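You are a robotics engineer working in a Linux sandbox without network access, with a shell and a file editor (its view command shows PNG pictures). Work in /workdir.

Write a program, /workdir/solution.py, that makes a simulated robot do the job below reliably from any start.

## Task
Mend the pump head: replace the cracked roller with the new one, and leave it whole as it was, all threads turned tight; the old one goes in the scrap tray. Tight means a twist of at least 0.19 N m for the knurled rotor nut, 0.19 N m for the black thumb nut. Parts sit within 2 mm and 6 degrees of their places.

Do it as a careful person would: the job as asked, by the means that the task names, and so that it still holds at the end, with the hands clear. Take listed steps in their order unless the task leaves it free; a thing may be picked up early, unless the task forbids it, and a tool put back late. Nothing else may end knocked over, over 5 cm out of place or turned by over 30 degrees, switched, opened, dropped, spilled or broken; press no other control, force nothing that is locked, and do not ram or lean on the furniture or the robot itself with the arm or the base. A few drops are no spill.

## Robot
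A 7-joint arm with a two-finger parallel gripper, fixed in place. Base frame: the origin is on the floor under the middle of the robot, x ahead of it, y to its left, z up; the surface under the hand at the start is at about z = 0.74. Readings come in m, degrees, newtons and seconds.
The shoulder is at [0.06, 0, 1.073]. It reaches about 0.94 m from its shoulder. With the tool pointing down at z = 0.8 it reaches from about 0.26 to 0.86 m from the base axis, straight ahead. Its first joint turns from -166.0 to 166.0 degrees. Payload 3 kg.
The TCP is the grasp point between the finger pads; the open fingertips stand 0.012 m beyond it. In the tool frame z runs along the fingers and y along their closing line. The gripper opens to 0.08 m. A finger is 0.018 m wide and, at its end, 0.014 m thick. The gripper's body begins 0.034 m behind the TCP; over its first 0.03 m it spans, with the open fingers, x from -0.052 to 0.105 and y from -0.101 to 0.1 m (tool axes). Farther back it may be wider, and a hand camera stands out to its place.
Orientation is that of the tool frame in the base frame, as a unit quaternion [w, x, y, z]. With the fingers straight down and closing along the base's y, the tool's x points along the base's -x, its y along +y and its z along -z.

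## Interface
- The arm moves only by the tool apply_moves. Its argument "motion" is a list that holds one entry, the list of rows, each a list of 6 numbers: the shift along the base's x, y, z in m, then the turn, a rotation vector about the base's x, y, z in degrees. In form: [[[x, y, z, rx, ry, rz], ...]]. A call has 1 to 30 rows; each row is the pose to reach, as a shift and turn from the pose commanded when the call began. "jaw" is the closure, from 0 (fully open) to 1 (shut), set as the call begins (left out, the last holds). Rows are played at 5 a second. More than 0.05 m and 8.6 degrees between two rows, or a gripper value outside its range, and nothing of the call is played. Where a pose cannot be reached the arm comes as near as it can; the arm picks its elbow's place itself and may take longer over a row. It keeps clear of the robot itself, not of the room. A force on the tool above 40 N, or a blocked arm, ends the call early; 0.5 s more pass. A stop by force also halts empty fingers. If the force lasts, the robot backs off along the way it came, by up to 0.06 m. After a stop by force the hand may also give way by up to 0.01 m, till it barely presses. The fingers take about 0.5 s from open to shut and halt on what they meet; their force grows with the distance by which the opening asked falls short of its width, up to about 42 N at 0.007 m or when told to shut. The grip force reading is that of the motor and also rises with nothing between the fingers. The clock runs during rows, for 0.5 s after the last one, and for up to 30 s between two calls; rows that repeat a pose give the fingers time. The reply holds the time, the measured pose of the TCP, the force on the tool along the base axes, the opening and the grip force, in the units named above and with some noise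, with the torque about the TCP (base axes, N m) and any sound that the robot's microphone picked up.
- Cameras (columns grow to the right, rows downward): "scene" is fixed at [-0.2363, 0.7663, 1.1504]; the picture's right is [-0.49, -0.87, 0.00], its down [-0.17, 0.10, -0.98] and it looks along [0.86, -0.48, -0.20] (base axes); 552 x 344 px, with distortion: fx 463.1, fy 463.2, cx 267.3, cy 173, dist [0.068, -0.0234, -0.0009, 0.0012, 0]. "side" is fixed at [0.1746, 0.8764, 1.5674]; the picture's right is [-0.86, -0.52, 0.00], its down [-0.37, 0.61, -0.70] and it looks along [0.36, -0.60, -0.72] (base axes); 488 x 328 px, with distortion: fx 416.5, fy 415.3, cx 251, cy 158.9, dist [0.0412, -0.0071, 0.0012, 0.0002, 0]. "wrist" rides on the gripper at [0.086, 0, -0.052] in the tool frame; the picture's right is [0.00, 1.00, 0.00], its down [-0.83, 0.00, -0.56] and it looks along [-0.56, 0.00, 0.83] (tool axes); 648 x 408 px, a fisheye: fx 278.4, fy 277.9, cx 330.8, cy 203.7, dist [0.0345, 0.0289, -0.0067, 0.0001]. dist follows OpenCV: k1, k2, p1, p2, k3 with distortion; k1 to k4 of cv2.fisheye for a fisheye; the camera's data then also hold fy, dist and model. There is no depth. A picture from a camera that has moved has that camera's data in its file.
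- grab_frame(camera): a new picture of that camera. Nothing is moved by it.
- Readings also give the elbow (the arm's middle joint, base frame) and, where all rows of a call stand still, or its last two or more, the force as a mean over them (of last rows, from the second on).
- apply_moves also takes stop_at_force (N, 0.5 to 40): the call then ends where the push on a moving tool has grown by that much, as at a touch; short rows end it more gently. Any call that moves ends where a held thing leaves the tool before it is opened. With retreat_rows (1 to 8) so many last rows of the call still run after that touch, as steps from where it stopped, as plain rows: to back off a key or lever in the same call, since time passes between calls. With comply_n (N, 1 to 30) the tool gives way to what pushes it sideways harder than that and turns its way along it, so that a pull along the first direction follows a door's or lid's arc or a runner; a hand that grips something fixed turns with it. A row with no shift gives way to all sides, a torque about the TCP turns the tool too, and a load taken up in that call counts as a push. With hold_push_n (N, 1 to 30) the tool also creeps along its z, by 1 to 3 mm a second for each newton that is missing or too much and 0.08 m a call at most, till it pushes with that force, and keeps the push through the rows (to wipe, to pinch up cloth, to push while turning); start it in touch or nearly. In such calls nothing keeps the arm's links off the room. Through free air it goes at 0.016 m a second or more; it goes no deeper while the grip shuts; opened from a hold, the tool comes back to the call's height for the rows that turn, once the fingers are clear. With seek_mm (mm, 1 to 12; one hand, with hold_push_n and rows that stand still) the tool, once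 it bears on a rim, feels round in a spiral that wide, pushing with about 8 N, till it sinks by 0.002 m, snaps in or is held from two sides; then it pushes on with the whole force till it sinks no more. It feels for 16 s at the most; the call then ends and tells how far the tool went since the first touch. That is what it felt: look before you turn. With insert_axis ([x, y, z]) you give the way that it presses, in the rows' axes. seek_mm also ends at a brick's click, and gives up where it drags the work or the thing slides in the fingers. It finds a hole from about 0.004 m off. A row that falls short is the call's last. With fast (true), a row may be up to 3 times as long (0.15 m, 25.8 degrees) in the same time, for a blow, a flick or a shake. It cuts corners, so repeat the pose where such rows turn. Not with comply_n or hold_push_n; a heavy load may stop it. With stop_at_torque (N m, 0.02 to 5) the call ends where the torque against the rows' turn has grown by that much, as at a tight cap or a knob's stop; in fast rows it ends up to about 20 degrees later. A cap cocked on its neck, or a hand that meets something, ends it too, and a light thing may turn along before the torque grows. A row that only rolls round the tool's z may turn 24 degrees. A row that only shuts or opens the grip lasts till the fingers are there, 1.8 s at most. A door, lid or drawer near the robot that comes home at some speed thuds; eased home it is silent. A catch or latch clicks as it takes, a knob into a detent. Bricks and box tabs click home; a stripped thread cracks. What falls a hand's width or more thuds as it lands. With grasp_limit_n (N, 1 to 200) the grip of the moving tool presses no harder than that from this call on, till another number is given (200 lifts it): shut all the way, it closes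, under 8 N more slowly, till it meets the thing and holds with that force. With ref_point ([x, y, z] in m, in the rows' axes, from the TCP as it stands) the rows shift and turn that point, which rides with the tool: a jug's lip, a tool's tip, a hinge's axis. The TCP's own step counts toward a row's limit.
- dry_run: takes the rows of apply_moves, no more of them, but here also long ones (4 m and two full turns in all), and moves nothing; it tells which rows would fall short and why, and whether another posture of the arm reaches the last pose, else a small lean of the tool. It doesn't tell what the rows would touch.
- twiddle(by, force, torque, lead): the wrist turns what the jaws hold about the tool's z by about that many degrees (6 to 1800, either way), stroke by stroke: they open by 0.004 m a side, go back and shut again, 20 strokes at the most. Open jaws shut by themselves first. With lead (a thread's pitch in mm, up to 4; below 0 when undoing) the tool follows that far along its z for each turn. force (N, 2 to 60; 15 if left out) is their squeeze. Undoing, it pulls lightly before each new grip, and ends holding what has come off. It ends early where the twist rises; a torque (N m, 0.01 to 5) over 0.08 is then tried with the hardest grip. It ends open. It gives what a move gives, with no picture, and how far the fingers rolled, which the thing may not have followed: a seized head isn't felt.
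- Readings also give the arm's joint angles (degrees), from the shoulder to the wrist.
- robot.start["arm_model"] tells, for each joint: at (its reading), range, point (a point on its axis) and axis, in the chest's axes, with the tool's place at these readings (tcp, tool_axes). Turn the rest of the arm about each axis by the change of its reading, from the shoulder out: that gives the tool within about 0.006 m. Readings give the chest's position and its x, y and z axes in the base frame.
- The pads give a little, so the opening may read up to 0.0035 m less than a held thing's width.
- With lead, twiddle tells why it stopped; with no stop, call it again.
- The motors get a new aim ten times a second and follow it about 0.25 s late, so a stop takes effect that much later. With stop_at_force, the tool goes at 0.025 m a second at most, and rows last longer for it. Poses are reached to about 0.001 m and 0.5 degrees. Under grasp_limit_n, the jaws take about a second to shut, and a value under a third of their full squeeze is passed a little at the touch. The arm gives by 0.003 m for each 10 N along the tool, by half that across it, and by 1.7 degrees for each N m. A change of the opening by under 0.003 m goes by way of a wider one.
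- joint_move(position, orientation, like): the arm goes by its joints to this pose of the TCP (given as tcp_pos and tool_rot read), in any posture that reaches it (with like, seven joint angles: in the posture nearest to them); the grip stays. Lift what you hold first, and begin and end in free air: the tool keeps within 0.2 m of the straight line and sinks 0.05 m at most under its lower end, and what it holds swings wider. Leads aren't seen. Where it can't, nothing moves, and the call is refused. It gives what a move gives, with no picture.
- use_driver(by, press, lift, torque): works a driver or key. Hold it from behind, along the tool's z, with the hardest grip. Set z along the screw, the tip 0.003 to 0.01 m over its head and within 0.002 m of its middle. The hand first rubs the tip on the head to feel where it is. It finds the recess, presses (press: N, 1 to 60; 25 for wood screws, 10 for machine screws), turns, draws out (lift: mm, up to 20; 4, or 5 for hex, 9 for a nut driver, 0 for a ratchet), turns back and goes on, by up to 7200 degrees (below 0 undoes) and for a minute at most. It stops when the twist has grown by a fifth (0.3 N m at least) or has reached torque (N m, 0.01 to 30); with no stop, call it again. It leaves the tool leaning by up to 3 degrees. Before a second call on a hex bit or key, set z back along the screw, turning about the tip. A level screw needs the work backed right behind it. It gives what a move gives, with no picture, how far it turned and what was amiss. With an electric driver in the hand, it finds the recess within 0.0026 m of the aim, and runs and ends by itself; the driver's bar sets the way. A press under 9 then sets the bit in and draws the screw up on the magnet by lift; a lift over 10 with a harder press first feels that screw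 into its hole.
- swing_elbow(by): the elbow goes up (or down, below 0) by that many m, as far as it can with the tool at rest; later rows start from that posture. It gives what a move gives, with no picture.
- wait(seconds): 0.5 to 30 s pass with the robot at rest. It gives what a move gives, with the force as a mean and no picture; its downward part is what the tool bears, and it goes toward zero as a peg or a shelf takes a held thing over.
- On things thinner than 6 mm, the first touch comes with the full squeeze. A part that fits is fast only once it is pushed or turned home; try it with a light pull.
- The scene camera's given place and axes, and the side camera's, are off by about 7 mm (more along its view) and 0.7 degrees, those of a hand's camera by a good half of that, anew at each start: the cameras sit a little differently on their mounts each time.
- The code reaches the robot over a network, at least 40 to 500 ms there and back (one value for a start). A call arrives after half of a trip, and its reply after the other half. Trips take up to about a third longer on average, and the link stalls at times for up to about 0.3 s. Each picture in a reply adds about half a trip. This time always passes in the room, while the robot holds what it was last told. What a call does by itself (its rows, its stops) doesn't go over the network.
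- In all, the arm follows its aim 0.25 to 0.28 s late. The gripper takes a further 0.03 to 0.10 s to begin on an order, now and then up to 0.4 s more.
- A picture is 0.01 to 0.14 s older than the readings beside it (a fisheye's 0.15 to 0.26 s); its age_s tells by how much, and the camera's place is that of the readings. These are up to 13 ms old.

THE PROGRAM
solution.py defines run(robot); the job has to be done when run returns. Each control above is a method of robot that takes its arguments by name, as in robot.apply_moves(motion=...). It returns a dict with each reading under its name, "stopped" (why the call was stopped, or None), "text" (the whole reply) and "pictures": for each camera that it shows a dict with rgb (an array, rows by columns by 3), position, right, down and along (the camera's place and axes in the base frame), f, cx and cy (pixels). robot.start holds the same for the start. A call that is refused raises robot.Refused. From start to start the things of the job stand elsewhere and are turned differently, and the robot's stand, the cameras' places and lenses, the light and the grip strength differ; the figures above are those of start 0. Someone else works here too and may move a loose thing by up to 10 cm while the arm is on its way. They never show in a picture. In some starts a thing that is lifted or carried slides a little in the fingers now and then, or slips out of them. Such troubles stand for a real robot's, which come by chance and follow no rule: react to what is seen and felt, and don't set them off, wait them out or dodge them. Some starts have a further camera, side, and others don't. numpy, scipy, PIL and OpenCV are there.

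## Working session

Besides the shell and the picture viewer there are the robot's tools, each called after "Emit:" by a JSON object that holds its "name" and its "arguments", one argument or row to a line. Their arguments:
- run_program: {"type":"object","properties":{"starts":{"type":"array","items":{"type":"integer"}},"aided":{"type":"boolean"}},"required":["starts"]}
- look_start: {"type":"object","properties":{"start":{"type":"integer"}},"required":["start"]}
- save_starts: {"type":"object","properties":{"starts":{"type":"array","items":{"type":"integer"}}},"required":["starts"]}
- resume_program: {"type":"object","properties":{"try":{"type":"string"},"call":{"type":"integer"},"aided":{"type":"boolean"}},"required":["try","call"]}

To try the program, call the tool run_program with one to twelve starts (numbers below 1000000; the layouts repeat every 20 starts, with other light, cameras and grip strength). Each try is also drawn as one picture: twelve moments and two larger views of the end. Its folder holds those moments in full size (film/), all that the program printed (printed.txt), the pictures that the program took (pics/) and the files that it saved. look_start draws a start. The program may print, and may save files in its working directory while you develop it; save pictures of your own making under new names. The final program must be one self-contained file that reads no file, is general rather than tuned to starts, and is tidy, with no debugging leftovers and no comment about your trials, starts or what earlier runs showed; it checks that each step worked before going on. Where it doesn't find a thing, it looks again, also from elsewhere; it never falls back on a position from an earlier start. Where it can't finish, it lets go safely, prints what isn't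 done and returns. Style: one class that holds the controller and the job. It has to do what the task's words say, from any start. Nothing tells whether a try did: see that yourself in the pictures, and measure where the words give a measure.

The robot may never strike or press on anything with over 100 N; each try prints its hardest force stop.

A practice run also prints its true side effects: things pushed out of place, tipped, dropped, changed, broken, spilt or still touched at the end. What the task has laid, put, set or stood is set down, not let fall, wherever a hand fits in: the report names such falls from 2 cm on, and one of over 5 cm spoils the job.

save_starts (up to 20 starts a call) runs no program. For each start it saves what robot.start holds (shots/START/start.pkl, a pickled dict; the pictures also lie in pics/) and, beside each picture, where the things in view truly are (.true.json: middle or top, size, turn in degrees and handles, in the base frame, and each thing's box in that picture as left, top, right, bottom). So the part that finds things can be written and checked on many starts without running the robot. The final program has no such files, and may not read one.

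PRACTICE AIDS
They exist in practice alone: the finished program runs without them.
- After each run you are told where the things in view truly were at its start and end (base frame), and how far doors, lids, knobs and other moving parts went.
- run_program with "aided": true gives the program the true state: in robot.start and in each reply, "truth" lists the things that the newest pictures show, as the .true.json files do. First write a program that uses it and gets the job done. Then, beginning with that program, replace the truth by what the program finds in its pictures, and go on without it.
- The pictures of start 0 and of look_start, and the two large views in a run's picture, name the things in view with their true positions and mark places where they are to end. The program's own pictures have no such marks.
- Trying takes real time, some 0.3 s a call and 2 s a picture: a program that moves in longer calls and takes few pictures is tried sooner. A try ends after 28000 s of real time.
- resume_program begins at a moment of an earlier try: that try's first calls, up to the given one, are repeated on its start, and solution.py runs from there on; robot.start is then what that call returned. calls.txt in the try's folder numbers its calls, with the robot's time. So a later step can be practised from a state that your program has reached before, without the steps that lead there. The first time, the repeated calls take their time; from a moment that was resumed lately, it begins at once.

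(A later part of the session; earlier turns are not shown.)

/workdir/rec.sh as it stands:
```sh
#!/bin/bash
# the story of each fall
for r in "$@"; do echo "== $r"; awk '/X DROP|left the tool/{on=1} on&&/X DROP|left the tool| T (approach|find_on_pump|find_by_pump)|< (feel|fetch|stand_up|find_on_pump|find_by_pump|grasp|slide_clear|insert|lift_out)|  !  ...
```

```bash
cd /workdir && awk '$1>=936 && $1<=980' runs/046_start195/log.txt | cut -c1-190 | grep -v "picture" | head -120
```

```text
 936 1869.0    . apply 7 {'stop_at_force': 4} [-68.8   1.3 170.5] j7=-2 F=[-0.9  0.5 -1.1] Mz=0.0 w=9.9   
 937 1870.5    . apply 3  [-67.5   1.9 216. ] j7=-2 F=[-0.5 -0.5 -0.2] Mz=0.02 w=9.9   
 937 1870.5   < feel spacer = None cpu 0.1
 937 1870.5   > retrieve spacer
 937 1870.5    > find_on_pump spacer
 937 1870.5     > track_pump
 938 1871.9      . apply 3  [  2.2  -1.9 214.7] j7=-8 F=[-0.7 -0.6  0.5] Mz=0.0 w=9.9   
 939 1873.4      . wait  {'seconds': 0.6} [  2.1  -1.9 214.7] j7=-8 F=[ 0.1  0.1 -0.1] Mz=-0.03 w=9.9   [29 36  7 84 -5 60 -8]
 940 1873.4     < track_pump = view cpu 0.0
 940 1873.4     pump [649.  407.9 739.4 315.3]
 941 1875.7     . apply 4  [ 96.9   0.7 241.2] j7=-16 F=[ 0.2 -0.3 -0.5] Mz=0.02 w=9.9   
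 942 1877.1     . wait  {'seconds': 0.6} [ 96.9   0.7 241.2] j7=-16 F=[ 0.1 -0.1 -0. ] Mz=-0.01 w=9.9   [ 23  40   6  73  -4  67 -16]
 944 1879.8     . apply 7  [-97.8  -0.5 240.3] j7=1 F=[-0.2 -0.1 -0.1] Mz=-0.02 w=9.9   
 945 1881.4     . wait  {'seconds': 0.6} [-97.5  -0.5 240.3] j7=1 F=[-0.1 -0.1 -0.2] Mz=0.01 w=9.9   [35 33  9 86 -6 62  1]
 946 1881.4     < recognise = (spacer, [614.3 353.  812.4   0. ]) cpu 0.6
 946 1881.4     < recognise = (spacer, [614.3 353.  812.4   0. ]) cpu 0.7
 946 1881.4     < recognise = (spacer, [614.3 353.  812.3   0. ]) cpu 0.6
 946 1881.4     < recognise = (spacer, [614.3 353.  812.3  70. ]) cpu 0.6
 946 1881.4     < recognise = (spacer, [614.3 353.  812.4 100. ]) cpu 0.7
 946 1881.4     < recognise = (lying, [614.9 352.7 808.7 157.2]) cpu 0.6
 946 1881.4    < find_on_pump spacer = (spacer, [614.3 353.  812.4   0. ]) cpu 5.4
 946 1881.4    T find_on_pump spacer spacer [ 14.1 -63.4  77. ] err [ 0.3 -0.   0.4] tilt 0
 946 1881.4    > fetch spacer spacer [614.3 353.  812.4   0. ] ()
 946 1881.4     > free_spot spacer
 947 1890.9      . apply 11  [ 127.1 -228.   214.6] j7=-28 F=[ 0. -1.  0.] Mz=0.01 w=9.9   
 948 1892.3      . wait  {'seconds': 0.6} [ 126.9 -227.8  214.4] j7=-28 F=[ 0. -0.  0.] Mz=-0.01 w=9.9   [ 14   8   3 128  -1  45 -28]
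 949 1892.3     < free_spot spacer = [659.1  48.8 739.4 315.3] cpu 0.1
 950 1898.3     . apply 21 {'jaw': 0.7} [ 29.2 -83.  215.2] j7=-186 F=[-0.7  0.2 -0.5] Mz=-0.03 w=24.0   
 951 1900.2     . apply 5 {'jaw': 0.7} [ 15.3 -67.7 215.1] j7=-198 F=[ 0.5 -0.6 -0.1] Mz=-0.01 w=24.0   
 952 1906.3     . apply 30 {'stop_at_force': 3} [ 16.4 -68.  143.7] j7=-188 F=[ 0.5 -0.8  0. ] Mz=0.02 w=24.0 r 26: TOUCH  
 953 1907.5     . apply 2  [ 15.6 -68.3 143.9] j7=-188 F=[0.3 0.7 0.2] Mz=-0.01 w=24.0   
 953 1907.5    < fetch spacer spacer = False cpu 0.8
 953 1907.5    > find_on_pump spacer
 953 1907.5     > track_pump
 954 1909.2      . apply 4  [ 16.7 -69.8 215.7] j7=-182 F=[-0.5  0.2  0. ] Mz=-0.02 w=24.0   
 955 1914.4      . apply 21  [  1.5  -8.2 216.4] j7=-38 F=[ 0.1 -0.5 -0.6] Mz=0.03 w=24.0   
 956 1916.2      . apply 5  [ -1.5  -0.9 215.5] j7=-15 F=[ 0.7  1.1 -0.2] Mz=0.0 w=24.0   
 957 1917.7      . wait  {'seconds': 0.6} [ -1.   -1.1 215.3] j7=-16 F=[-0.2  0.1  0.1] Mz=0.02 w=24.0   [ 45  37 -14  84   9  61 -16]
 958 1917.7     < track_pump = view cpu 0.1
 958 1917.7     pump [649.  407.9 739.4 315.3]
 959 1919.9     . apply 4  [ 96.1  -0.6 240.4] j7=-23 F=[0.6 0.1 0.4] Mz=0.0 w=24.0   
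 960 1921.4     . wait  {'seconds': 0.6} [ 95.9  -0.  240.1] j7=-23 F=[-0.1 -0.1  0.2] Mz=0.0 w=24.0   [ 37  41 -14  73  10  67 -23]
 962 1924.2     . apply 7  [-99.7   1.9 245.1] j7=-7 F=[0.1 0.2 0.5] Mz=0.01 w=24.0   
 963 1925.8     . wait  {'seconds': 0.6} [-99.1   1.9 244.9] j7=-7 F=[-0.1 -0.1 -0.2] Mz=0.01 w=24.0   [ 52  33 -12  85   8  63  -7]
 964 1925.8     < recognise = (spacer, [614.2 353.  812.1   0. ]) cpu 0.6
 964 1925.8     < recognise = (spacer, [614.2 353.  812.2   0. ]) cpu 0.7
 964 1925.8     < recognise = (spacer, [614.2 353.  812.1   0. ]) cpu 0.7
 964 1925.8     < recognise = (spacer, [614.2 353.  812.1 110. ]) cpu 0.7
 964 1925.8     < recognise = (spacer, [614.2 353.  812.1 150. ]) cpu 0.6
 964 1925.8     < recognise = (spacer, [614.2 353.  812.   60. ]) cpu 0.7
 964 1925.8    < find_on_pump spacer = (spacer, [614.2 353.  812.2   0. ]) cpu 6.1
 964 1925.8    T find_on_pump spacer spacer [ 14.  -63.5  76.8] err [ 0.2 -0.   0.2] tilt 0
 964 1925.8    > slide_clear spacer [614.2 353.  812.2   0. ]
 964 1925.8     < stance spacer = (405.27, 0) cpu 0.0
 965 1937.5     . apply 21 {'jaw': 1.0} [  5.  -58.7 215.3] j7=-173 F=[0.3 0.2 0.6] Mz=0.01 w=0.2   
 966 1939.1     . apply 4 {'jaw': 1.0} [ 14.7 -64.8 213.9] j7=-188 F=[ 0.5 -0.5  0.5] Mz=0.03 w=0.2   
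 967 1946.0     . apply 30 {'stop_at_force': 3} [ 15.8 -64.6 122.9] j7=-187 F=[ 0.8  0.1 -0.2] Mz=-0.02 w=0.2   
 968 1947.6     . apply 16 {'stop_at_force': 3} [ 15.5 -64.2 124.7] j7=-186 F=[-0.2 -0.8  1.5] Mz=0.02 w=0.2 r 3: TOUCH  
 968 1947.6    < slide_clear spacer = False cpu 0.0
 968 1947.6    > fetch spacer spacer [614.2 353.  812.2   0. ] ((405.27, 45))
 968 1947.6     > free_spot spacer
 969 1950.3      . apply 5  [ 13.2 -63.7 215.6] j7=-188 F=[-0.2  0.3 -0.2] Mz=0.02 w=0.2   
 970 1955.4      . apply 21  [ 120.8 -210.5  215.4] j7=-43 F=[-0.6 -0.8 -0.1] Mz=0.02 w=0.2   
 971 1957.1      . apply 4  [ 131.5 -224.1  215.4] j7=-30 F=[-0.5  0.3  0. ] Mz=0.01 w=0.2   
 972 1958.5      . wait  {'seconds': 0.6} [ 131.5 -224.   215.3] j7=-30 F=[-0.  0.  0.] Mz=0.02 w=0.2   [ 24   9  -8 126   2  45 -30]
 973 1958.5     < free_spot spacer = [657.7  47.4 739.4 315.3] cpu 0.1
 974 1964.2     . apply 21 {'jaw': 0.7} [ 25.4 -81.2 214.9] j7=-187 F=[-0.7 -0.6 -0.6] Mz=0.03 w=23.9   
 975 1965.9     . apply 4 {'jaw': 0.7} [ 15.  -67.7 214.1] j7=-199 F=[-0.3 -0.1  0.9] Mz=0.03 w=23.9   
 976 1972.7     . apply 30 {'stop_at_force': 3} [ 14.6 -68.2 126.9] j7=-188 F=[-0.4 -0.1 -0.4] Mz=0.0 w=23.9   
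 977 1975.8     . apply 17 {'stop_at_force': 3} [ 13.1 -68.7 101.8] j7=-187 F=[-0.1  0.   0.5] Mz=0.0 w=23.9 r 11: TOUCH  
 978 1977.0     . apply 2  [ 14.  -67.8 102.6] j7=-187 F=[ 0.3  0.6 -0.2] Mz=-0.02 w=23.9   
 978 1977.0    < fetch spacer spacer = False cpu 1.0
 978 1977.0    > find_on_pump spacer
 978 1977.0     > track_pump
 979 1979.0      . apply 6  [ 14.9 -69.1 215. ] j7=-188 F=[ 0.7 -0.2 -1.1] Mz=-0.03 w=23.9   
 980 1984.3      . apply 21  [  1.9  -4.1 215.3] j7=-30 F=[-0.1  0.4  0.2] Mz=0.0 w=23.9   
```

```bash
cd /workdir && ./rec.sh runs/046_start191 | head -40; ./rec.sh runs/046_start186 | tail -32 | head -20
```

```text
== runs/046_start191
314 X DROP rotor nut [-12.4 -51.3 150.6]
325 < feel rotor nut = None
334 T find_on_pump rotor nut rotor nut [-15.1 -52.2 79.2] err [0.1 0.2 0.2] tilt 0
341 < fetch rotor nut rotor nut = False
351 T find_on_pump rotor nut rotor nut [-15.3 -52.2 78.8] err [ 0. 0.2 -0.1] tilt 0
356 < slide_clear rotor nut = True
367 T find_on_pump rotor nut rotor nut [ -9. -53. 78.7] err [ 0.3 0.5 -0.2] tilt 0
374 < fetch rotor nut rotor nut = False
384 T find_on_pump rotor nut rotor nut [ -8.9 -53.1 79.4] err [0.4 0.4 0.4] tilt 0
391 < fetch rotor nut rotor nut = False
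401 T find_on_pump rotor nut rotor nut [ -8.9 -53.1 78.8] err [ 0.4 0.3 -0.1] tilt 0
406 < slide_clear rotor nut = True
417 T find_on_pump rotor nut rotor nut [ 1.4 -51.5 78.8] err [-0.4 -0.1 -0.2] tilt 0
424 < fetch rotor nut rotor nut = False
470 < find_by_pump rotor nut = None
530 T find_on_pump rotor nut rotor nut [ 1.3 -51.6 78.8] err [-0.5 0.1 -0.2] tilt 0
540 < fetch rotor nut rotor nut = False
550 T find_on_pump rotor nut rotor nut [ 1.3 -51.7 78.7] err [-0.4 -0. -0.3] tilt 0
555 < slide_clear rotor nut = True
566 T find_on_pump rotor nut rotor nut [ -7.4 -53.9 78.9] err [-0.1 -0.3 -0. ] tilt 0
576 < fetch rotor nut rotor nut = False
586 T find_on_pump rotor nut rotor nut [ -7.3 -53.8 78.8] err [ 0. -0.1 -0.1] tilt 0
593 < fetch rotor nut rotor nut = False
603 T find_on_pump rotor nut rotor nut [ -7.4 -53.8 79. ] err [-0.1 -0.2 0.1] tilt 0
608 < slide_clear rotor nut = True
619 T find_on_pump rotor nut rotor nut [ 4.8 -53.3 78.4] err [ 0.1 0.4 -0.5] tilt 0
626 < fetch rotor nut rotor nut = False
660 ! remove RuntimeError('the rotor nut is lost or lies where the fingers cannot get at it')
264 < feel spacer = None
273 < find_on_pump spacer = None
284 T approach spacer spacer [148.2 -79.7 4.5] err [-0. 0. 0.1] tilt 0
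285 < grasp spacer = False
297 T approach spacer spacer [142.4 -74. 0. ] err [-0. 8.2 -4.4] tilt 0
298 < grasp spacer = False
410 < find_by_pump spacer = None
421 T approach spacer spacer [148.2 -79.3 4.6] err [-0.7 0.3 0.1] tilt 0
422 < grasp spacer = False
446 T approach spacer spacer [148. -78.7 4.6] err [-0.4 0.9 0.2] tilt 0
447 < grasp spacer = False
534 T approach spacer spacer [148.9 -78. 4.4] err [ 0.7 0.8 -0. ] tilt 0
535 < grasp spacer = False
547 T approach spacer spacer [148.4 -79. 4.3] err [-0.3 0.4 -0.1] tilt 0
548 < grasp spacer = False
560 T approach spacer spacer [148.1 -78.8 4.4] err [-0.4 0.7 0. ] tilt 0
561 < grasp spacer = False
576 T approach spacer spacer [148.7 -78.5 4. ] err [ 0.2 0.5 -0.5] tilt 0
577 < grasp spacer = False
586 T approach spacer spacer [148.6 -78.7 4.6] err [0. 0.5 0.2] tilt 0
```

```bash
cd /workdir && ./rec.sh runs/046_start187 | head -60; ./rec.sh runs/046_start193 | head -60
```

```text
== runs/046_start187
317 X DROP rotor nut [ -5.2 -18.2 162.4]
328 < feel rotor nut = None
337 < find_on_pump rotor nut = None
365 T approach rotor nut rotor nut [ -41.8 -174.6 0. ] err [ 0.1 0.1 -0.1] tilt 0
374 < remove rotor nut = None
401 X DROP rotor plate [ 23.9 -41.1 191.5]
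412 < feel rotor plate = None
421 T find_on_pump rotor plate None [ 10.5 -49.5 81.5] err [-4.5 0.7 -6.6] tilt 16
431 < fetch rotor plate = False
441 T find_on_pump rotor plate None [ 10.5 -51. 81.5] err [-5.6 -0.4 -6.6] tilt 16
441 < slide_clear rotor plate = False
454 < fetch rotor plate = False
467 T find_on_pump rotor plate None [ 10.5 -51. 81.5] err [-4. -0.8 -5.6] tilt 16
480 < fetch rotor plate = False
490 T find_on_pump rotor plate rotor plate [ 5.6 -51.7 81.3] err [-5. -0.1 1.2] tilt 0
501 < fetch rotor plate rotor plate = False
512 T find_on_pump rotor plate rotor plate [ 8.2 -56.8 81.3] err [-5.5 -0.7 1.2] tilt 0
512 < slide_clear rotor plate = False
522 < fetch rotor plate rotor plate = False
532 T find_on_pump rotor plate rotor plate [ 7.7 -56.9 81.6] err [-4.8 -1.1 1.5] tilt 0
539 < fetch rotor plate rotor plate = False
573 T find_by_pump rotor plate None [ 51. -84. 8.5] err [ 9.2 -49.9 -71.6] tilt 0
587 < fetch rotor plate = False
597 T find_by_pump rotor plate None [ -3. -84. 8.5] err [-31.2 -14.1 -71.6] tilt 0
597 < slide_clear rotor plate = False
608 < fetch rotor plate = False
618 T find_by_pump rotor plate None [ -4.5 -84. 8.5] err [-32.3 -13.1 -71.6] tilt 0
632 < fetch rotor plate = False
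642 < find_by_pump rotor plate = None
675 T find_on_pump rotor plate rotor plate [ 8.1 -56.7 81.1] err [-4.8 -1. 1. ] tilt 0
682 < fetch rotor plate rotor plate = False
692 T find_on_pump rotor plate rotor plate [ 8. -56.8 81.3] err [-4.9 -1. 1.2] tilt 0
692 < slide_clear rotor plate = False
702 < fetch rotor plate rotor plate = False
712 T find_on_pump rotor plate rotor plate [ 8.1 -56.7 81.1] err [-4.8 -1.1 1. ] tilt 0
722 < fetch rotor plate rotor plate = False
732 T find_on_pump rotor plate rotor plate [ 8.1 -57.1 81.6] err [-5.2 -0.3 1.5] tilt 0
738 < fetch rotor plate rotor plate = False
748 T find_on_pump rotor plate rotor plate [ 8.2 -57. 81.3] err [-5.2 -0.3 1.2] tilt 0
748 < slide_clear rotor plate = False
755 < fetch rotor plate rotor plate = False
765 T find_on_pump rotor plate rotor plate [ 8.1 -57. 81.3] err [-5.3 -0.2 1.2] tilt 0
775 < fetch rotor plate rotor plate = False
803 ! remove RuntimeError('the rotor plate is lost or lies where the fingers cannot get at it')
== runs/046_start193
112 X DROP thumb nut [-64. -45.7 180.6]
123 < feel thumb nut = None
132 T find_on_pump thumb nut thumb nut [-62.6 -46.5 160.2] err [-0.4 -0.9 0.7] tilt 0
143 < fetch thumb nut thumb nut = True
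152 T approach thumb nut thumb nut [ 267. -211.7 0. ] err [ 0.4 0.1 -0.5] tilt 0
161 < remove thumb nut = None
227 . apply 21 [ 40.1 -210.4 71.1] j7=-44 F=[-0.1 0.2 -0.1] Mz=-0.01 w=0.0 r 21: the held thing left the tool;
239 < feel thumb nut = None
248 < find_on_pump thumb nut = None
256 T approach thumb nut thumb nut [ 42.5 -181.2 0. ] err [ 0. 0. -0.5] tilt 0
264 < remove thumb nut = None
413 X DROP rotor nut [ -7.1 -24.3 162.9]
425 < feel rotor nut = None
434 < find_on_pump rotor nut = None
448 T approach rotor nut rotor nut [ 10.6 -89.7 1. ] err [-2. -0.7 3.6] tilt 23
449 < grasp rotor nut = False
460 T approach rotor nut rotor nut [ 10.6 -89.8 2.3] err [-2.1 -0.7 4.9] tilt 22
461 < grasp rotor nut = False
472 T approach rotor nut rotor nut [ 10.5 -89.6 2.3] err [-2. -0.5 4.8] tilt 22
473 < grasp rotor nut = False
485 T approach rotor nut rotor nut [ 10.3 -87.8 0. ] err [-0.8 0.9 2.5] tilt 22
505 T approach rotor nut rotor nut [ -39.6 -173.5 0. ] err [ 0.3 -0.5 -0.5] tilt 0
525 T approach rotor nut rotor nut [ -43.6 -221.7 0. ] err [ 0.5 -0.9 -0.5] tilt 0
534 < remove rotor nut = None
620 X DROP new roller [ -1.6 -30.3 172.4]
632 < feel new roller = None
641 T find_on_pump new roller new roller [ -0.5 -30.7 91.5] err [-0.1 -0. 0. ] tilt 0
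648 < fetch new roller new roller = False
658 T find_on_pump new roller new roller [ -0.2 -30.8 91.5] err [-0. -0.2 -0. ] tilt 0
662 < slide_clear new roller = True
672 T find_on_pump new roller new roller [ 0.9 -48.4 87. ] err [-3.7 -4.5 -1.5] tilt 30
683 X DROP new roller [ 39.8 -84.4 149.6]
695 < feel new roller = None
704 < find_on_pump new roller = None
715 T approach new roller lying [ 82.9 -102.8 0. ] err [1. 1.1 3.5] tilt 90
731 < fetch new roller = True
731 < stand_up new roller = None
740 T approach new roller lying [ 257.5 -259.3 0. ] err [ 1.2 -0.1 2.5] tilt 90
750 < stand_up new roller = None
762 T approach new roller new roller [ 258.6 -260.3 0. ] err [ 0.3 0.5 -0.5] tilt 0
776 < insert new roller = True
786 < feel new roller = 0.28
786 < install new roller = None
809 X DROP rotor plate [ 12.1 -50. 165.2]
820 < feel rotor plate = None
829 T find_on_pump rotor plate inverted [ 3.8 -56.8 72.5] err [ -2.5 -3.6 -11.9] tilt 8
836 < fetch rotor plate = False
846 T find_on_pump rotor plate inverted [ 3.5 -57.1 73.6] err [ -2.9 -3.5 -10.9] tilt 8
851 < slide_clear rotor plate = True
862 T find_on_pump rotor plate inverted [ -3.3 -56.9 72.9] err [ -2.7 -3.6 -11.5] tilt 8
869 < fetch rotor plate = False
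879 T find_on_pump rotor plate inverted [ -3.4 -56.9 73.5] err [ -2.8 -3.5 -11. ] tilt 8
886 < fetch rotor plate = False
896 T find_on_pump rotor plate inverted [ -3.4 -57.6 75.3] err [-3.2 -4. -9.2] tilt 8
901 < slide_clear rotor plate = True
912 T find_on_pump rotor plate inverted [ 3.3 -56.9 72.8] err [ -3. -3.3 -11.6] tilt 8
919 < fetch rotor plate = False
953 < find_by_pump rotor plate = None
989 T find_on_pump rotor plate inverted [ 3.3 -56.9 72.5] err [ -3. -3.3 -12. ] tilt 8
```

```bash
cd /workdir && awk '$1>=334 && $1<=425' runs/046_start191/log.txt | grep -A14 "> fetch" | grep -v "picture\|wait\|free_spot\|track_pump\|find_on" | cut -c1-170 | head -60; ls runs/046_start191/pics | sed -n '1,3p;100,104p'; grep -n "picture" runs/046_start191/log.txt | awk '$2>=325 && $2<=335'
```

```text
 334  570.5    > fetch rotor nut rotor nut [105.1 547.2 811.7   0. ] ()
 335  582.9      . apply 11  [ 130.5 -224.4  215.6] j7=-26 F=[ 0.1 -0.6  0.6] Mz=-0.03 w=10.4   
 338  586.6     . apply 8 {'jaw': 0.58} [-16.3 -55.8 215.6] j7=-3 F=[ 0.6  0.2 -0.2] Mz=0.01 w=33.7   
 339  593.3     . apply 30 {'stop_at_force': 3} [-15.5 -56.4 125.7] j7=-2 F=[ 0.4  0.2 -0.4] Mz=0.03 w=33.7   
 340  596.1     . apply 16 {'stop_at_force': 3} [-15.1 -56.  103. ] j7=-2 F=[ 0.3 -0.4  0.6] Mz=0.03 w=33.7 r 11: TOUCH  
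 341  597.2     . apply 2  [-15.2 -55.9 104.3] j7=-2 F=[ 0.4 -0.7 -0.1] Mz=0.02 w=33.7   
 341  597.2    < fetch rotor nut rotor nut = False cpu 0.6
 342  599.1      . apply 6  [-16.3 -57.4 215.4] j7=-3 F=[-0.2 -0.6 -0.1] Mz=0.01 w=33.7   
 343  600.6      . apply 3  [  0.1  -0.6 215.1] j7=-4 F=[0.7 0.3 0.3] Mz=0.02 w=33.7   
--
 367  651.5    > fetch rotor nut rotor nut [111.3 546.5 811.3   0. ] ()
 368  663.5      . apply 11  [ 130.3 -225.5  214.9] j7=-26 F=[ 0.3 -0.7 -0.1] Mz=-0.02 w=0.2   
 371  667.3     . apply 8 {'jaw': 0.58} [ -8.9 -56.9 214.6] j7=-4 F=[-0.4 -0.7 -0.3] Mz=-0.02 w=34.0   
 372  673.9     . apply 30 {'stop_at_force': 3} [ -8.7 -56.7 124.6] j7=-2 F=[ 0.7 -0.4  0.3] Mz=0.0 w=34.0   
 373  676.7     . apply 16 {'stop_at_force': 3} [ -8.9 -56.3 103.2] j7=-3 F=[0.7 0.7 0.5] Mz=-0.02 w=34.0 r 10: TOUCH  
 374  677.7     . apply 2  [ -8.5 -56.8 104.2] j7=-3 F=[-0.7 -0.1 -0.6] Mz=0.03 w=34.0   
 374  677.7    < fetch rotor nut rotor nut = False cpu 0.6
 375  679.6      . apply 6  [ -8.9 -56.6 215. ] j7=-4 F=[0.3 1.  0.3] Mz=0.01 w=34.0   
 376  680.9      . apply 3  [  0.4   0.1 215. ] j7=-4 F=[-0.1  0.4  0.8] Mz=-0.01 w=34.0   
--
 384  688.5    > fetch rotor nut rotor nut [111.4 546.4 811.9   0. ] ((270.02, 0))
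 385  700.4      . apply 11  [ 130.7 -224.4  214.9] j7=-26 F=[-0.5 -1.2 -0.1] Mz=0.01 w=34.0   
 388  704.2     . apply 8 {'jaw': 0.58} [-11.4 -55.6 214.3] j7=74 F=[-0.9  0.5 -0.1] Mz=0.01 w=34.0   
 389  710.9     . apply 30 {'stop_at_force': 3} [-11.1 -56.  125.4] j7=103 F=[-0.4 -0.2 -0.5] Mz=0.02 w=34.0   
 390  713.6     . apply 16 {'stop_at_force': 3} [-11.1 -56.2 102.8] j7=110 F=[-0.2 -1.4  0.8] Mz=0.04 w=34.0 r 11: TOUCH  
 391  714.7     . apply 2  [-10.9 -56.  103.7] j7=110 F=[0.  0.9 0. ] Mz=0.04 w=34.1   
 391  714.7    < fetch rotor nut rotor nut = False cpu 0.6
 392  716.5      . apply 6  [-10.8 -56.  215.2] j7=73 F=[-0.3 -0.8  0. ] Mz=0.03 w=34.1   
 393  718.5      . apply 7  [  0.3   0.6 214.8] j7=1 F=[ 0.4 -0.1  0.7] Mz=-0.02 w=34.1   
--
 417  770.7    > fetch rotor nut rotor nut [121.6 547.9 811.3   0. ] ()
 418  782.0      . apply 11  [ 129.3 -225.   214.3] j7=-30 F=[0.8 0.  0. ] Mz=0.01 w=0.2   
 421  785.8     . apply 8 {'jaw': 0.58} [  1.1 -54.1 213.7] j7=-2 F=[-0.3  1.2  0.7] Mz=0.01 w=34.0   
 422  792.5     . apply 30 {'stop_at_force': 3} [  1.1 -54.8 125.4] j7=4 F=[-0.1 -0.1 -0.6] Mz=-0.02 w=34.0   
 423  795.3     . apply 16 {'stop_at_force': 3} [  1.6 -55.4 103.2] j7=5 F=[ 0.5 -0.7  0.8] Mz=-0.06 w=34.0 r 11: TOUCH  
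 424  796.3     . apply 2  [  1.5 -55.1 104.3] j7=5 F=[0.1 0.1 0.4] Mz=0.01 w=34.0   
 424  796.3    < fetch rotor nut rotor nut = False cpu 0.6
 424  796.3    > pick_up rotor nut 3 postures
 424  796.3     > approach rotor nut 3 postures ()
 425  798.2      . apply 6  [  1.6 -54.8 214.2] j7=-2 F=[-0.2  0.5  0.7] Mz=0.0 w=34.0   
000_scene.json
000_scene.png
000_side.json
312_wrist.png
366_wrist.json
366_wrist.png
375_wrist.json
375_wrist.png
484: 328  564.0      . picture 49
489: 331  567.0     . picture 50
492: 334  570.5     . picture 51
```

```bash
cd /workdir && awk '$1>=273 && $1<=300' runs/046_start186/log.txt | grep -v "wait\|free_spot\|track_pump" | cut -c1-170 | head -70; grep " tray \[" runs/046_start186/log.txt
```

```text
 273  416.3     . picture 41
 273  416.3    < find_on_pump spacer = None cpu 0.5
 273  416.3    > pick_up spacer 2 postures
 273  416.3     > approach spacer 2 postures ()
 274  418.9      . apply 7  [ 96.2 -57.1 217.6] j7=-14 F=[ 0.2 -0.1 -0.4] Mz=0.01 w=9.9   
 276  420.1      . picture 42
 276  420.1      < candidates spacer = () cpu 0.0
 277  421.2      . apply 2  [ 95.2 -57.6 215.6] j7=-14 F=[ 0.6 -0.3  0.3] Mz=-0.02 w=9.9   
 279  422.3      . picture 43
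 279  422.3      < candidates spacer = ([663.9 213.5 739.6 315. ]) cpu 0.0
 279  422.3      < recognise = (spacer, [664.6 213.3 739.6 315. ]) cpu 0.2
 279  422.3      < stance spacer = (660.00, 0) cpu 0.1
 280  425.5      . apply 11 {'jaw': 0.68} [150.3 -77.7 214. ] j7=-90 F=[-0.9  0.4 -0.4] Mz=-0.01 w=26.1   
 281  432.1      . apply 30 {'stop_at_force': 4} [150.4 -77.9  82.2] j7=-85 F=[ 0.8  0.3 -0.2] Mz=0.0 w=26.1   
 282  433.6      . apply 5 {'stop_at_force': 4} [148.7 -78.4  68.7] j7=-84 F=[ 0.6 -0.2  0.2] Mz=0.01 w=26.1   
 284  434.8      . picture 44
 284  434.8      < recognise = (spacer, [663.  213.  744.1 315. ]) cpu 0.3
 284  434.8     < approach spacer = (spacer, 660.00, 0) cpu 0.7
 284  434.8     T approach spacer spacer [148.2 -79.7   4.5] err [-0.   0.   0.1] tilt 0
 284  434.8     > grasp spacer [663.  213.  759.1] rot
 285  438.0      . apply 12 {'stop_at_force': 4} [147.9 -80.3  34.8] j7=-83 F=[-0.2  0.3  0.5] Mz=-0.03 w=26.1 r 11: TOUCH  
 285  438.0     < grasp spacer = False cpu 0.0
 285  438.0     > approach spacer 2 postures ((660.00, 0))
 286  440.4      . apply 9  [147.6 -80.1 216.3] j7=-90 F=[-0.3  0.2 -0.4] Mz=-0.01 w=26.1   
 287  443.1      . apply 11  [148.7 -78.4 214.7] j7=-19 F=[ 0.6 -1.4 -0.5] Mz=0.02 w=26.1   
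 289  444.3      . picture 45
 289  444.3      < candidates spacer = ([663.  213.  739.6 315. ]) cpu 0.0
 289  444.3      < recognise = (spacer, [664.5 214.7 739.6 315. ]) cpu 0.2
 289  444.3      < stance spacer = (630.00, -30) cpu 0.1
 290  446.4       . apply 6  [  88.2 -226.   214.3] j7=-27 F=[ 0.4  0.5 -0.4] Mz=-0.04 w=26.1   
 292  447.6       . picture 46
 293  450.0      . apply 8 {'jaw': 0.68} [146.4 -76.2 214.9] j7=-96 F=[-0.4  0.   0.9] Mz=-0.02 w=26.1   
 294  456.5      . apply 30 {'stop_at_force': 4} [149.  -78.3  82.3] j7=-102 F=[0.4 0.3 0. ] Mz=-0.02 w=26.1   
 295  458.1      . apply 5 {'stop_at_force': 4} [147.8 -77.9  69.5] j7=-102 F=[0.2 0.5 0. ] Mz=0.03 w=26.1   
 297  459.3      . picture 47
 297  459.3      < recognise = None cpu 0.4
 297  459.3      < recognise = (spacer, [663.  221.2 739.6 315. ]) cpu 0.2
 297  459.3     < approach spacer = (spacer, 630.00, -30) cpu 1.0
 297  459.3     T approach spacer spacer [142.4 -74.    0. ] err [-0.   8.2 -4.4] tilt 0
 297  459.3     > grasp spacer [663.  221.2 757.6] rot
 298  462.7      . apply 12 {'stop_at_force': 4} [142.8 -75.5  37.3] j7=-103 F=[-0.6 -0.3  1.1] Mz=0.01 w=26.1 r 10: TOUCH  
 298  462.7     < grasp spacer = False cpu 0.0
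 298  462.7     > approach spacer 2 postures ((660.00, 0), (630.00, -30))
 299  465.1      . apply 9  [142.3 -73.1 214.8] j7=-94 F=[ 0.4  0.1 -0.2] Mz=-0.02 w=26.1   
 300  467.2      . apply 8  [143.3 -75.2 215.3] j7=-22 F=[-0.1  0.3  1.3] Mz=0.0 w=26.1   
  48   58.8   tray [710.9 188.7 739.6 120. ] [199.3 -63.9   0. ]
```

```bash
cd /workdir && for f in runs/*/log.txt; do grep -H "left the too" $f | sed -E 's/\/log.txt//; s/j7.*//' ; done | grep -v "w=" | cut -c1-120 | awk '{print}' | head -80; ls runs | wc -l
```

```text
runs/013_start25: 124  259.6     . apply 12 {'stop_at_force': 4} [  34.6 -245.5   32.4] 
runs/013_start36: 244  503.8     . apply 5 {'stop_at_force': 6} [  0.5   0.4 148. ] 
runs/013_start36: 248  513.5     . apply 5 {'stop_at_force': 6} [  0.1   1.  147.6] 
runs/013_start36: 260  542.8     . apply 5 {'stop_at_force': 6} [ -0.6   0.1 146.7] 
runs/013_start37: 279  592.8     . apply 13  [273.2 -53.5 214.1] 
runs/020_start12:  99  176.0     . apply 13 {'jaw': 1.0} [-71.2   2.  183.3] 
runs/023_start102: 225  434.3    . apply 10 {'stop_at_force': 10} [-67.6   0.6 193. ] 
runs/023_start102: 508 1010.3     . apply 10  [ -44.8 -171.5  151.9] 
runs/023_start102: 594 1205.2     . apply 5  [ 262.5 -202.6   64.9] 
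runs/023_start102: 627 1272.0     . apply 9  [ 292.  -205.6   31. ] 
runs/023_start105: 539  987.3     . apply 5  [-187.7 -213.5  142.5] 
runs/023_start108: 333  622.1     . apply 11  [  40.1 -172.7  152.5] 
runs/023_start117: 296  521.6     . apply 30 {'stop_at_force': 4} [ -44.9 -176.8   78.6] 
runs/023_start117: 576 1025.2     . apply 7  [-369.  -215.6   88.1] 
runs/023_start117: 772 1360.4     . apply 6  [ -35.4 -244.    95.6] 
runs/025_start129: 551 1116.7      . apply 30 {'stop_at_force': 4} [ 123.5 -175.4   60.7] 
runs/025_start129: 816 1666.2       . apply 21  [  74.6 -150.6  193.5] 
runs/025_start129: 975 1955.3        . apply 11  [  72.2 -160.8  168.4] 
runs/028_start131: 166  329.0     . apply 8  [  35.4 -243.1   63.5] 
runs/028_start131: 559 1081.1     . apply 5  [ -44.  -175.9   68.1] 
runs/028_start131: 645 1276.1     . apply 5  [ 260.  -200.5   66.2] 
runs/028_start134: 227  375.4     . apply 17  [ 149.1 -181.4   92.6] 
runs/028_start135: 467  816.1     . apply 7  [  39.2 -171.4   77.4] 
runs/028_start135: 541  937.5     . apply 7  [ -45.3 -174.7   69.3] 
runs/028_start137: 107  186.7     . apply 21  [ -44.6 -179.   126.6] 
runs/028_start137: 224  406.7     . apply 8  [  35.3 -244.4   61.4] 
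runs/028_start137: 750 1347.4     . apply 20  [ 63.3 -43.7 185.1] 
runs/028_start138: 716 1485.0     . apply 18  [   3.7 -104.5  154.7] 
runs/028_start138: 759 1575.1     . apply 3  [  38.6 -147.5  184.3] 
runs/028_start141: 324  555.4     . apply 21  [ -40.9 -157.4   85.5] 
runs/029_start142: 722 1306.7     . apply 7  [-184.4 -215.1   67.8] 
runs/029_start144: 285  443.3     . apply 2  [ -0.9   1.4 213. ] 
runs/029_start145: 171  310.2     . apply 21  [  39.  -211.8   69.9] 
runs/029_start148: 255  432.2    . apply 11 {'stop_at_force': 10} [  0.4   0.7 196.1] 
runs/029_start148: 279  466.2     . apply 18  [ -90.9 -104.8  201.9] 
runs/029_start148: 398  679.0    . apply 13 {'stop_at_force': 10} [ -0.4  -0.2 154.5] 
runs/029_start148: 417  715.6     . apply 10  [  32.6 -149.6  100.6] 
runs/029_start148: 586 1020.5       . apply 6  [  41.4 -179.7   94.1] 
runs/029_start148: 750 1316.5     . apply 5  [ -45.4 -176.2   67.9] 
runs/029_start149: 112  171.5     . apply 11 {'stop_at_force': 4} [ -35.3 -241.5   42.6] 
runs/029_start149: 267  416.4     . apply 17  [ 175.9 -245.7   60.1] 
runs/029_start159: 184  323.6     . apply 11 {'stop_at_force': 4} [  35.1 -242.8   36.4] 
runs/029_start159: 332  555.4     . apply 10  [ -41.  -144.3  141.7] 
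runs/029_start160: 277  457.1     . apply 2  [  0.    0.2 205.7] 
runs/030_start145: 108  184.1     . apply 8  [ -36.2 -245.    62.3] 
runs/030_start145: 400  709.5     . apply 3  [ -44.1 -175.9  187.7] 
runs/030_start159: 635 1134.1     . apply 21  [ -24.5 -102.2  148.8] 
runs/032_start155:1072 1912.2     . apply 17  [ 115.7 -108.4  150.1] 
runs/033_start150: 374  598.6     . apply 21  [ -8.9 -34.4 160.8] 
runs/033_start162: 192  319.4     . apply 8  [  34.8 -245.6   71.7] 
runs/033_start162: 826 1408.3     . apply 7  [-185.9 -212.2   68.8] 
runs/033_start166: 176  316.0     . apply 2  [  36.  -244.4   62.6] 
runs/036_start167: 402  669.1     . apply 21  [-44.7 -26.  206.8] 
runs/036_start168: 260  411.3     . apply 18  [-118.8 -136.1  148.3] 
runs/036_start168: 887 1502.7     . apply 21  [-59.4 -64.  181.1] 
runs/036_start175: 576 1160.5     . apply 21  [ -26.3 -104.2  151.1] 
runs/036_start176: 285  448.4     . apply 8  [ 177.1 -244.2   61.9] 
runs/036_start177: 242  384.9     . apply 2  [ -0.3  -0.5 200.4] 
runs/036_start178: 192  326.3     . apply 8  [ 105.2 -243.8   70.7] 
runs/036_start178: 994 1715.4     . apply 21  [ -54.9 -121.6  148. ] 
runs/041_start181: 478  915.3     . apply 21  [-21.6 -86.  149.7] 
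runs/041_start212: 502  918.4     . apply 21  [ -31.3 -126.9  141.8] 
runs/041_start212: 788 1446.8     . apply 21  [ -52.9 -110.2  150.8] 
runs/041_start212: 818 1497.4     . apply 9  [ -44.5 -158.7  130.9] 
runs/045_start212: 245 1553.4  . apply 14  [ 259.3 -246.2  155.6] 
runs/046_start193: 227  443.6     . apply 21  [  40.1 -210.4   71.1] 
runs/046_start195: 704 1421.7     . apply 21  [-22.1 -88.6 150. ] 
208
```

```bash
cd /workdir && awk '$1>=421 && $1<=540' runs/046_start187/log.txt | awk '/> fetch/{on=1} on{print} /< fetch/{on=0}' | grep -v "picture\|wait\|free_spot\|track_pump\|find_on" | cut -c1-180 | head -70; ls runs/046_start187/pics | tr '\n' ' ' | cut -c1-1500
```

```text
 421  799.9    > fetch rotor plate None [516.5 402.7 812.9 315.1] ()
 422  804.2     . apply 5  [ 10.4  -0.1 215.4] j7=-1 F=[-0.3  0.1  0.5] Mz=0.01 w=11.9   
 425  808.9      . apply 9  [ 129.5 -226.   214.8] j7=-21 F=[-0.5 -0.5  0. ] Mz=-0.01 w=11.9   
 428  813.1     . apply 7 {'jaw': 0.68} [ 18.5 -77.2 214.1] j7=-17 F=[ 0.7  0.6 -0.8] Mz=0.01 w=25.9   
 429  819.9     . apply 30 {'stop_at_force': 3} [ 17.8 -76.7 125.4] j7=-16 F=[-0.2 -0.8 -0.4] Mz=-0.01 w=25.9   
 430  822.9     . apply 15 {'stop_at_force': 3} [ 17.5 -76.3 102.6] j7=-16 F=[-0.1  0.   0.4] Mz=0.01 w=25.9 r 11: TOUCH  
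 431  824.2     . apply 2  [ 17.5 -76.4 103.5] j7=-16 F=[ 0.  -0.7  0.2] Mz=0.03 w=25.9   
 431  824.2    < fetch rotor plate = False cpu 0.2
 441  837.0    > fetch rotor plate None [515.4 401.6 812.9 315.1] ((240.00, 0))
 442  841.4     . apply 5  [ 10.5  -1.4 214.6] j7=-1 F=[-0.7  0.  -0.5] Mz=0.05 w=25.9   
 445  846.0      . apply 9  [ 129.3 -225.   214.9] j7=-20 F=[-0.6 -0.7  0.6] Mz=-0.01 w=25.9   
 448  850.1     . apply 7 {'jaw': 0.68} [ 18.1 -77.5 215. ] j7=-27 F=[-0.1 -0.3  0.6] Mz=-0.02 w=25.9   
 449  857.0     . apply 30 {'stop_at_force': 3} [ 18.7 -76.8 125.4] j7=-29 F=[ 0.1 -0.4 -0.4] Mz=-0.03 w=25.9   
 450  860.1     . apply 15 {'stop_at_force': 3} [ 18.6 -76.5 101.3] j7=-29 F=[-0.9  0.7 -0.3] Mz=0.02 w=25.9 r 11: TOUCH  
 451  861.3     . apply 2  [ 19.1 -77.6 102.3] j7=-29 F=[-0.7 -1.  -0.4] Mz=-0.01 w=25.9   
 452  862.8     . apply 2 {'jaw': 1.0} [ 19.1 -77.5 102.4] j7=-29 F=[-0.1  0.1  0.1] Mz=0.02 w=0.2   
 453  865.0     . apply 7 {'stop_at_force': 3} [ 18.8 -77.3  90.7] j7=-29 F=[-0.8 -0.3  1.2] Mz=-0.01 w=0.2 r 7: TOUCH  
 454  866.4     . apply 2 {'jaw': 0.68} [ 12.1 -79.1  91.4] j7=-29 F=[-12.2   3.3   3.4] Mz=0.03 w=24.5   
 454  866.4    < fetch rotor plate = False cpu 0.2
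 467  882.5    > fetch rotor plate None [521.  396.2 812.9 318.3] ((240.00, 0), (240.00, -15))
 468  886.6     . apply 5  [ 11.7  -0.5 215.2] j7=-5 F=[-0.5 -0.3  0. ] Mz=-0.03 w=25.9   
 471  891.1      . apply 9  [ 131.5 -224.5  215.5] j7=-25 F=[-0.1  0.1 -0.4] Mz=0.0 w=25.9   
 474  895.2     . apply 7 {'jaw': 0.68} [ 17.  -77.8 215. ] j7=-15 F=[ 0.2 -0.6  0. ] Mz=0.03 w=25.9   
 475  902.0     . apply 30 {'stop_at_force': 3} [ 17.  -78.4 124.9] j7=-13 F=[ 0.1 -0.3 -0.6] Mz=-0.01 w=25.9   
 476  905.7     . apply 15 {'stop_at_force': 3} [ 17.1 -78.3  91.5] j7=-13 F=[0.2 0.2 0.1] Mz=-0.01 w=25.9 r 14: TOUCH  
 477  906.9     . apply 2  [ 16.9 -78.1  92.5] j7=-13 F=[ 0.5  0.8 -0.7] Mz=-0.01 w=25.9   
 478  908.3     . apply 2 {'jaw': 1.0} [ 16.9 -78.1  92.4] j7=-13 F=[ 0.2  0.1 -0.4] Mz=-0.01 w=0.1   
 479  909.7     . apply 4 {'stop_at_force': 3} [ 16.8 -78.   91.2] j7=-13 F=[-0.3 -0.2  0.1] Mz=-0.02 w=0.1 r 3: TOUCH  
 480  911.1     . apply 2 {'jaw': 0.68} [ 16.9 -78.1  91.3] j7=-13 F=[-0.  -0.   0.3] Mz=-0.01 w=26.1   
 480  911.1    < fetch rotor plate = False cpu 0.2
 490  924.1    > fetch rotor plate rotor plate [517.  398.9 812.7 119.5] ((240.00, 0), (240.00, -15), (240.00, 15))
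 491  929.9      . apply 11  [ 130.8 -225.4  214.4] j7=-25 F=[ 0.3 -0.1  0.4] Mz=0.02 w=26.1   
 494  936.8     . apply 21 {'jaw': 0.68} [ 26.6 -97.8 214.8] j7=-184 F=[0.3 0.4 0.3] Mz=0.03 w=26.1   
 495  938.6     . apply 5 {'jaw': 0.68} [ 11.6 -79.5 215.1] j7=-206 F=[-0.2  0.1  0. ] Mz=0.0 w=26.1   
 496  945.5     . apply 30 {'stop_at_force': 3} [ 11.4 -79.1 124.2] j7=-194 F=[0.2 0.4 0. ] Mz=0.03 w=26.1   
 497  948.6     . apply 15 {'stop_at_force': 3} [ 12.  -78.6 100.3] j7=-193 F=[-1.5 -0.8  0.7] Mz=-0.02 w=26.1 r 11: TOUCH  
 498  949.9     . apply 2  [ 11.9 -78.8 101.5] j7=-193 F=[-0.4  0.2 -0.5] Mz=0.01 w=26.1   
 499  951.3     . apply 2 {'jaw': 1.0} [ 11.9 -78.8 101.5] j7=-193 F=[-0.   0.   0.3] Mz=-0.01 w=0.1   
 500  953.5     . apply 7 {'stop_at_force': 3} [ 11.3 -79.6  89.3] j7=-192 F=[-0.6  0.3  0.6] Mz=-0.01 w=0.1 r 7: TOUCH  
 501  955.0     . apply 2 {'jaw': 0.68} [ 10.  -80.6  89.7] j7=-192 F=[-4.2 -0.9  1.8] Mz=-0.02 w=25.6   
 501  955.0    < fetch rotor plate rotor plate = False cpu 0.1
 512  973.2    > fetch rotor plate rotor plate [515.5 393.3 812.7   9.4] ((240.00, 0), (240.00, -15), (240.00, 15), (419.52, 15))
 513  979.4      . apply 11  [ 130.7 -225.6  215.3] j7=-25 F=[ 0.1  0.7 -0.3] Mz=0.02 w=26.0   
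 516  984.7     . apply 12 {'jaw': 0.68} [-19.  -51.9 214.4] j7=-70 F=[ 0.8 -0.6 -0.2] Mz=0.03 w=26.0   
 517  991.6     . apply 30 {'stop_at_force': 3} [-18.6 -52.2 124.4] j7=-65 F=[ 0.6 -0.2 -0.1] Mz=0.02 w=26.0   
 518  994.7     . apply 15 {'stop_at_force': 3} [-18.5 -52.  100.9] j7=-64 F=[-0.3 -0.2  0.3] Mz=-0.01 w=25.7 r 11: TOUCH  
 519  995.9     . apply 2  [-18.6 -52.2 102. ] j7=-64 F=[-1.2  0.5 -0.4] Mz=0.04 w=25.7   
 520  997.3     . apply 2 {'jaw': 1.0} [-18.7 -52.1 102. ] j7=-64 F=[-0.1 -0.3  0.3] Mz=-0.01 w=0.0   
 521  999.2     . apply 7 {'stop_at_force': 3} [-18.4 -52.1  93.3] j7=-64 F=[-0.7  0.   0.9] Mz=0.04 w=0.0 r 5: TOUCH  
 522 1000.7     . apply 2 {'jaw': 0.68} [-19.2 -54.2  95. ] j7=-64 F=[-6.1 -4.9  4.3] Mz=0.08 w=25.1   
 522 1000.7    < fetch rotor plate rotor plate = False cpu 0.1
 532 1015.4    > fetch rotor plate rotor plate [516.2 393.9 813.    9.4] ((240.00, 0), (240.00, -15), (240.00, 15), (419.52, 15))
 533 1021.5      . apply 11  [ 130.2 -224.9  214.5] j7=-25 F=[ 0.7  0.2 -0.8] Mz=0.01 w=26.0   
 536 1027.2     . apply 14 {'jaw': 0.68} [-18.9 -51.7 214.4] j7=107 F=[0.3 0.4 0.5] Mz=0.0 w=26.0   
 537 1034.0     . apply 30 {'stop_at_force': 3} [-18.9 -51.5 124.8] j7=110 F=[ 0.3 -0.2 -0.2] Mz=0.04 w=26.0   
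 538 1036.6     . apply 15 {'stop_at_force': 3} [-19.1 -51.6 107.8] j7=111 F=[ 0.1 -0.4  0. ] Mz=0.0 w=25.9 r 9: TOUCH  
 539 1037.8     . apply 2  [-18.9 -51.7 108.7] j7=111 F=[-0.1  0.4  0.2] Mz=-0.02 w=25.7   
 539 1037.8    < fetch rotor plate rotor plate = False cpu 0.1
000_scene.json 000_scene.png 000_side.json 000_side.png 000_wrist.json 000_wrist.png 003_wrist.json 003_wrist.png 007_wrist.json 007_wrist.png 011_wrist.json 011_wrist.png 015_wrist.json 015_wrist.png 018_wrist.json 018_wrist.png 022_wrist.json 022_wrist.png 026_wrist.json 026_wrist.png 030_wrist.json 030_wrist.png 033_wrist.json 033_wrist.png 037_wrist.json 037_wrist.png 041_wrist.json 041_wrist.png 044_wrist.json 044_wrist.png 048_wrist.json 048_wrist.png 052_wrist.json 052_wrist.png 055_wrist.json 055_wrist.png 059_wrist.json 059_wrist.png 063_wrist.json 063_wrist.png 067_wrist.json 067_wrist.png 070_wrist.json 070_wrist.png 074_wrist.json 074_wrist.png 078_wrist.json 078_wrist.png 081_wrist.json 081_wrist.png 146_wrist.json 146_wrist.png 149_wrist.json 149_wrist.png 152_wrist.json 152_wrist.png 156_wrist.json 156_wrist.png 159_wrist.json 159_wrist.png 216_wrist.json 216_wrist.png 219_wrist.json 219_wrist.png 222_wrist.json 222_wrist.png 226_wrist.json 226_wrist.png 229_wrist.json 229_wrist.png 244_wrist.json 244_wrist.png 247_wrist.json 247_wrist.png 251_wrist.json 251_wrist.png 254_wrist.json 254_wrist.png 257_wrist.json 257_wrist.png 272_wrist.json 272_wrist.png 275_wrist.json 275_wrist.png 278_wrist.json 278_wrist.png 282_wrist.json 282_wrist.png 285_wrist.json 285_wrist.png 300_wrist.json 300_wrist.png 303_wrist.json 303_wrist.png 306_wrist.json 306_wrist.png 309_wrist.json 309_wrist.png 313_wrist.json 313_wrist.png 370_wrist.json 370_wrist.png 378_wrist.json 378_wris
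```

```bash
cd /workdir && awk '$1>=829 && $1<=890' runs/046_start193/log.txt | awk '/> fetch/{on=1} on{print} /< fetch/{on=0}' | grep -v "picture\|wait\|free_spot\|track_pump\|find_on" | cut -c1-180 | head -70; cat mos.py
```

```text
 829 1641.4    > fetch rotor plate inverted [577.5 260.4 803.6  41.3] ()
 830 1648.0      . apply 11  [ 128.5 -225.5  216.8] j7=-39 F=[-0.7 -0.1 -0.1] Mz=-0.02 w=12.0   
 833 1652.7     . apply 9 {'jaw': 0.68} [ 27.1 -71.2 213.3] j7=-113 F=[-0.2  0.1 -0.2] Mz=-0.04 w=26.2   
 834 1659.5     . apply 30 {'stop_at_force': 3} [ 26.9 -71.4 125. ] j7=-121 F=[ 0.2 -0.1 -0.2] Mz=0.04 w=26.2   
 835 1662.1     . apply 18 {'stop_at_force': 3} [ 27.9 -72.  110.8] j7=-123 F=[-0.1  0.   0.3] Mz=0.0 w=26.2 r 8: TOUCH  
 836 1663.4     . apply 2  [ 27.3 -71.4 111.9] j7=-122 F=[ 0.2 -1.   0. ] Mz=-0.01 w=26.2   
 836 1663.4    < fetch rotor plate = False cpu 0.1
 862 1719.1    > fetch rotor plate inverted [572.3 265.4 804.   47.5] ()
 863 1725.4      . apply 11  [ 132.1 -223.1  216.9] j7=-39 F=[ 0.5  0.7 -0.8] Mz=0.02 w=0.0   
 866 1731.8     . apply 18 {'jaw': 0.68} [-26.6 -72.9 215. ] j7=-61 F=[-0.4 -0.3 -0.9] Mz=0.02 w=26.0   
 867 1738.7     . apply 30 {'stop_at_force': 3} [-27.5 -73.3 126.1] j7=-43 F=[ 0.1 -0.1 -0.5] Mz=-0.01 w=26.0   
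 868 1741.5     . apply 18 {'stop_at_force': 3} [-27.  -72.9 105.3] j7=-39 F=[-0.4  0.5  0.3] Mz=-0.06 w=26.0 r 10: TOUCH  
 869 1742.8     . apply 2  [-26.7 -72.9 106.4] j7=-40 F=[-0.4  0.3  0.4] Mz=0.02 w=26.1   
 869 1742.8    < fetch rotor plate = False cpu 0.1
 879 1758.7    > fetch rotor plate inverted [572.2 265.5 804.5  47.1] ((347.45, 45))
 880 1765.1      . apply 11  [ 130.1 -225.7  214.6] j7=-39 F=[-0.3 -0.9  1.1] Mz=0.0 w=26.1   
 883 1771.3     . apply 17 {'jaw': 0.68} [ 22.2 -69.6 214.5] j7=52 F=[ 0.7  0.1 -0.2] Mz=0.0 w=26.1   
 884 1778.1     . apply 30 {'stop_at_force': 3} [ 21.  -70.4 126.3] j7=43 F=[ 0.3 -0.9 -0.8] Mz=-0.01 w=26.1   
 885 1780.1     . apply 18 {'stop_at_force': 3} [ 21.5 -70.6 119.1] j7=42 F=[ 0.7 -0.6  0.1] Mz=-0.07 w=26.1 r 6: TOUCH  
 886 1781.4     . apply 2  [ 21.1 -71.7 120.5] j7=42 F=[ 0.7 -0.1 -0.4] Mz=0.0 w=26.1   
 886 1781.4    < fetch rotor plate = False cpu 0.2
import sys,cv2,numpy as np,glob,os
# usage: mos.py out cols scale [crop x0,y0,x1,y1 | -] files...
out,cols,sc,crop=sys.argv[1],int(sys.argv[2]),float(sys.argv[3]),sys.argv[4]
ims=[]
for f in sys.argv[5:]:
    im=cv2.imread(f)
    if crop!='-':
        a=list(map(int,crop.split(',')));im=im[a[1]:a[3],a[0]:a[2]]
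    im=cv2.resize(im,None,fx=sc,fy=sc,interpolation=cv2.INTER_CUBIC if sc>1 else cv2.INTER_AREA)
    cv2.putText(im,os.path.basename(f)[:-4],(5,18),0,0.55,(0,255,255),2);ims.append(im)
H=max(i.shape[0] for i in ims);W=max(i.shape[1] for i in ims)
ims=[cv2.copyMakeBorder(i,0,H-i.shape[0],0,W-i.shape[1],0) for i in ims]
while len(ims)%cols: ims.append(ims[0]*0)
cv2.imwrite(out,np.vstack([np.hstack(ims[r:r+cols]) for r in range(0,len(ims),cols)]))
```

```bash
cd /workdir && python3 mos.py tmp/m.png 3 2.2 190,60,470,300 runs/046_start187/pics/{415,418,421,484,487,490}_wrist.png runs/046_start193/pics/{823,826,829}_wrist.png 2>&1 || ls runs/046_start187/pics | tr '\n' ' ' | cut -c1400-2400
```

```text
[ WARN:0@0.009] global loadsave.cpp:275 findDecoder imread_('runs/046_start187/pics/415_wrist.png'): can't open/read file: check file path/integrity
Traceback (most recent call last):
  File "/workdir/mos.py", line 8, in <module>
    a=list(map(int,crop.split(',')));im=im[a[1]:a[3],a[0]:a[2]]
                                        ~~^^^^^^^^^^^^^^^^^^^^^
TypeError: 'NoneType' object is not subscriptable
.json 309_wrist.png 313_wrist.json 313_wrist.png 370_wrist.json 370_wrist.png 378_wrist.json 378_wrist.png 381_wrist.json 381_wrist.png 384_wrist.json 384_wrist.png 387_wrist.json 387_wrist.png 390_wrist.json 390_wrist.png 394_wrist.json 394_wrist.png 400_wrist.json 400_wrist.png 405_wrist.json 405_wrist.png 408_wrist.json 408_wrist.png 414_wrist.json 414_wrist.png 427_wrist.json 427_wrist.png 431_wrist.json 431_wrist.png 434_wrist.json 434_wrist.png 437_wrist.json 437_wrist.png 440_wrist.json 440_wrist.png 443_wrist.json 443_wrist.png 458_wrist.json 458_wrist.png 466_wrist.json 466_wrist.png 469_wrist.json 469_wrist.png 472_wrist.json 472_wrist.png 475_wrist.json 475_wrist.png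 478_wrist.json 478_wrist.png 487_wrist.json 487_wrist.png 490_wrist.json 490_wrist.png 493_wrist.json 493_wrist.png 496_wrist.json 496_wrist.png 499_wrist.json 499_wrist.png 511_wrist.json 511_wrist.png 514_wrist.json 514_wrist.png 517_wrist.json 517_wrist.png 520_wrist.json 520_wrist.png 523_wrist.json 523_wrist
```

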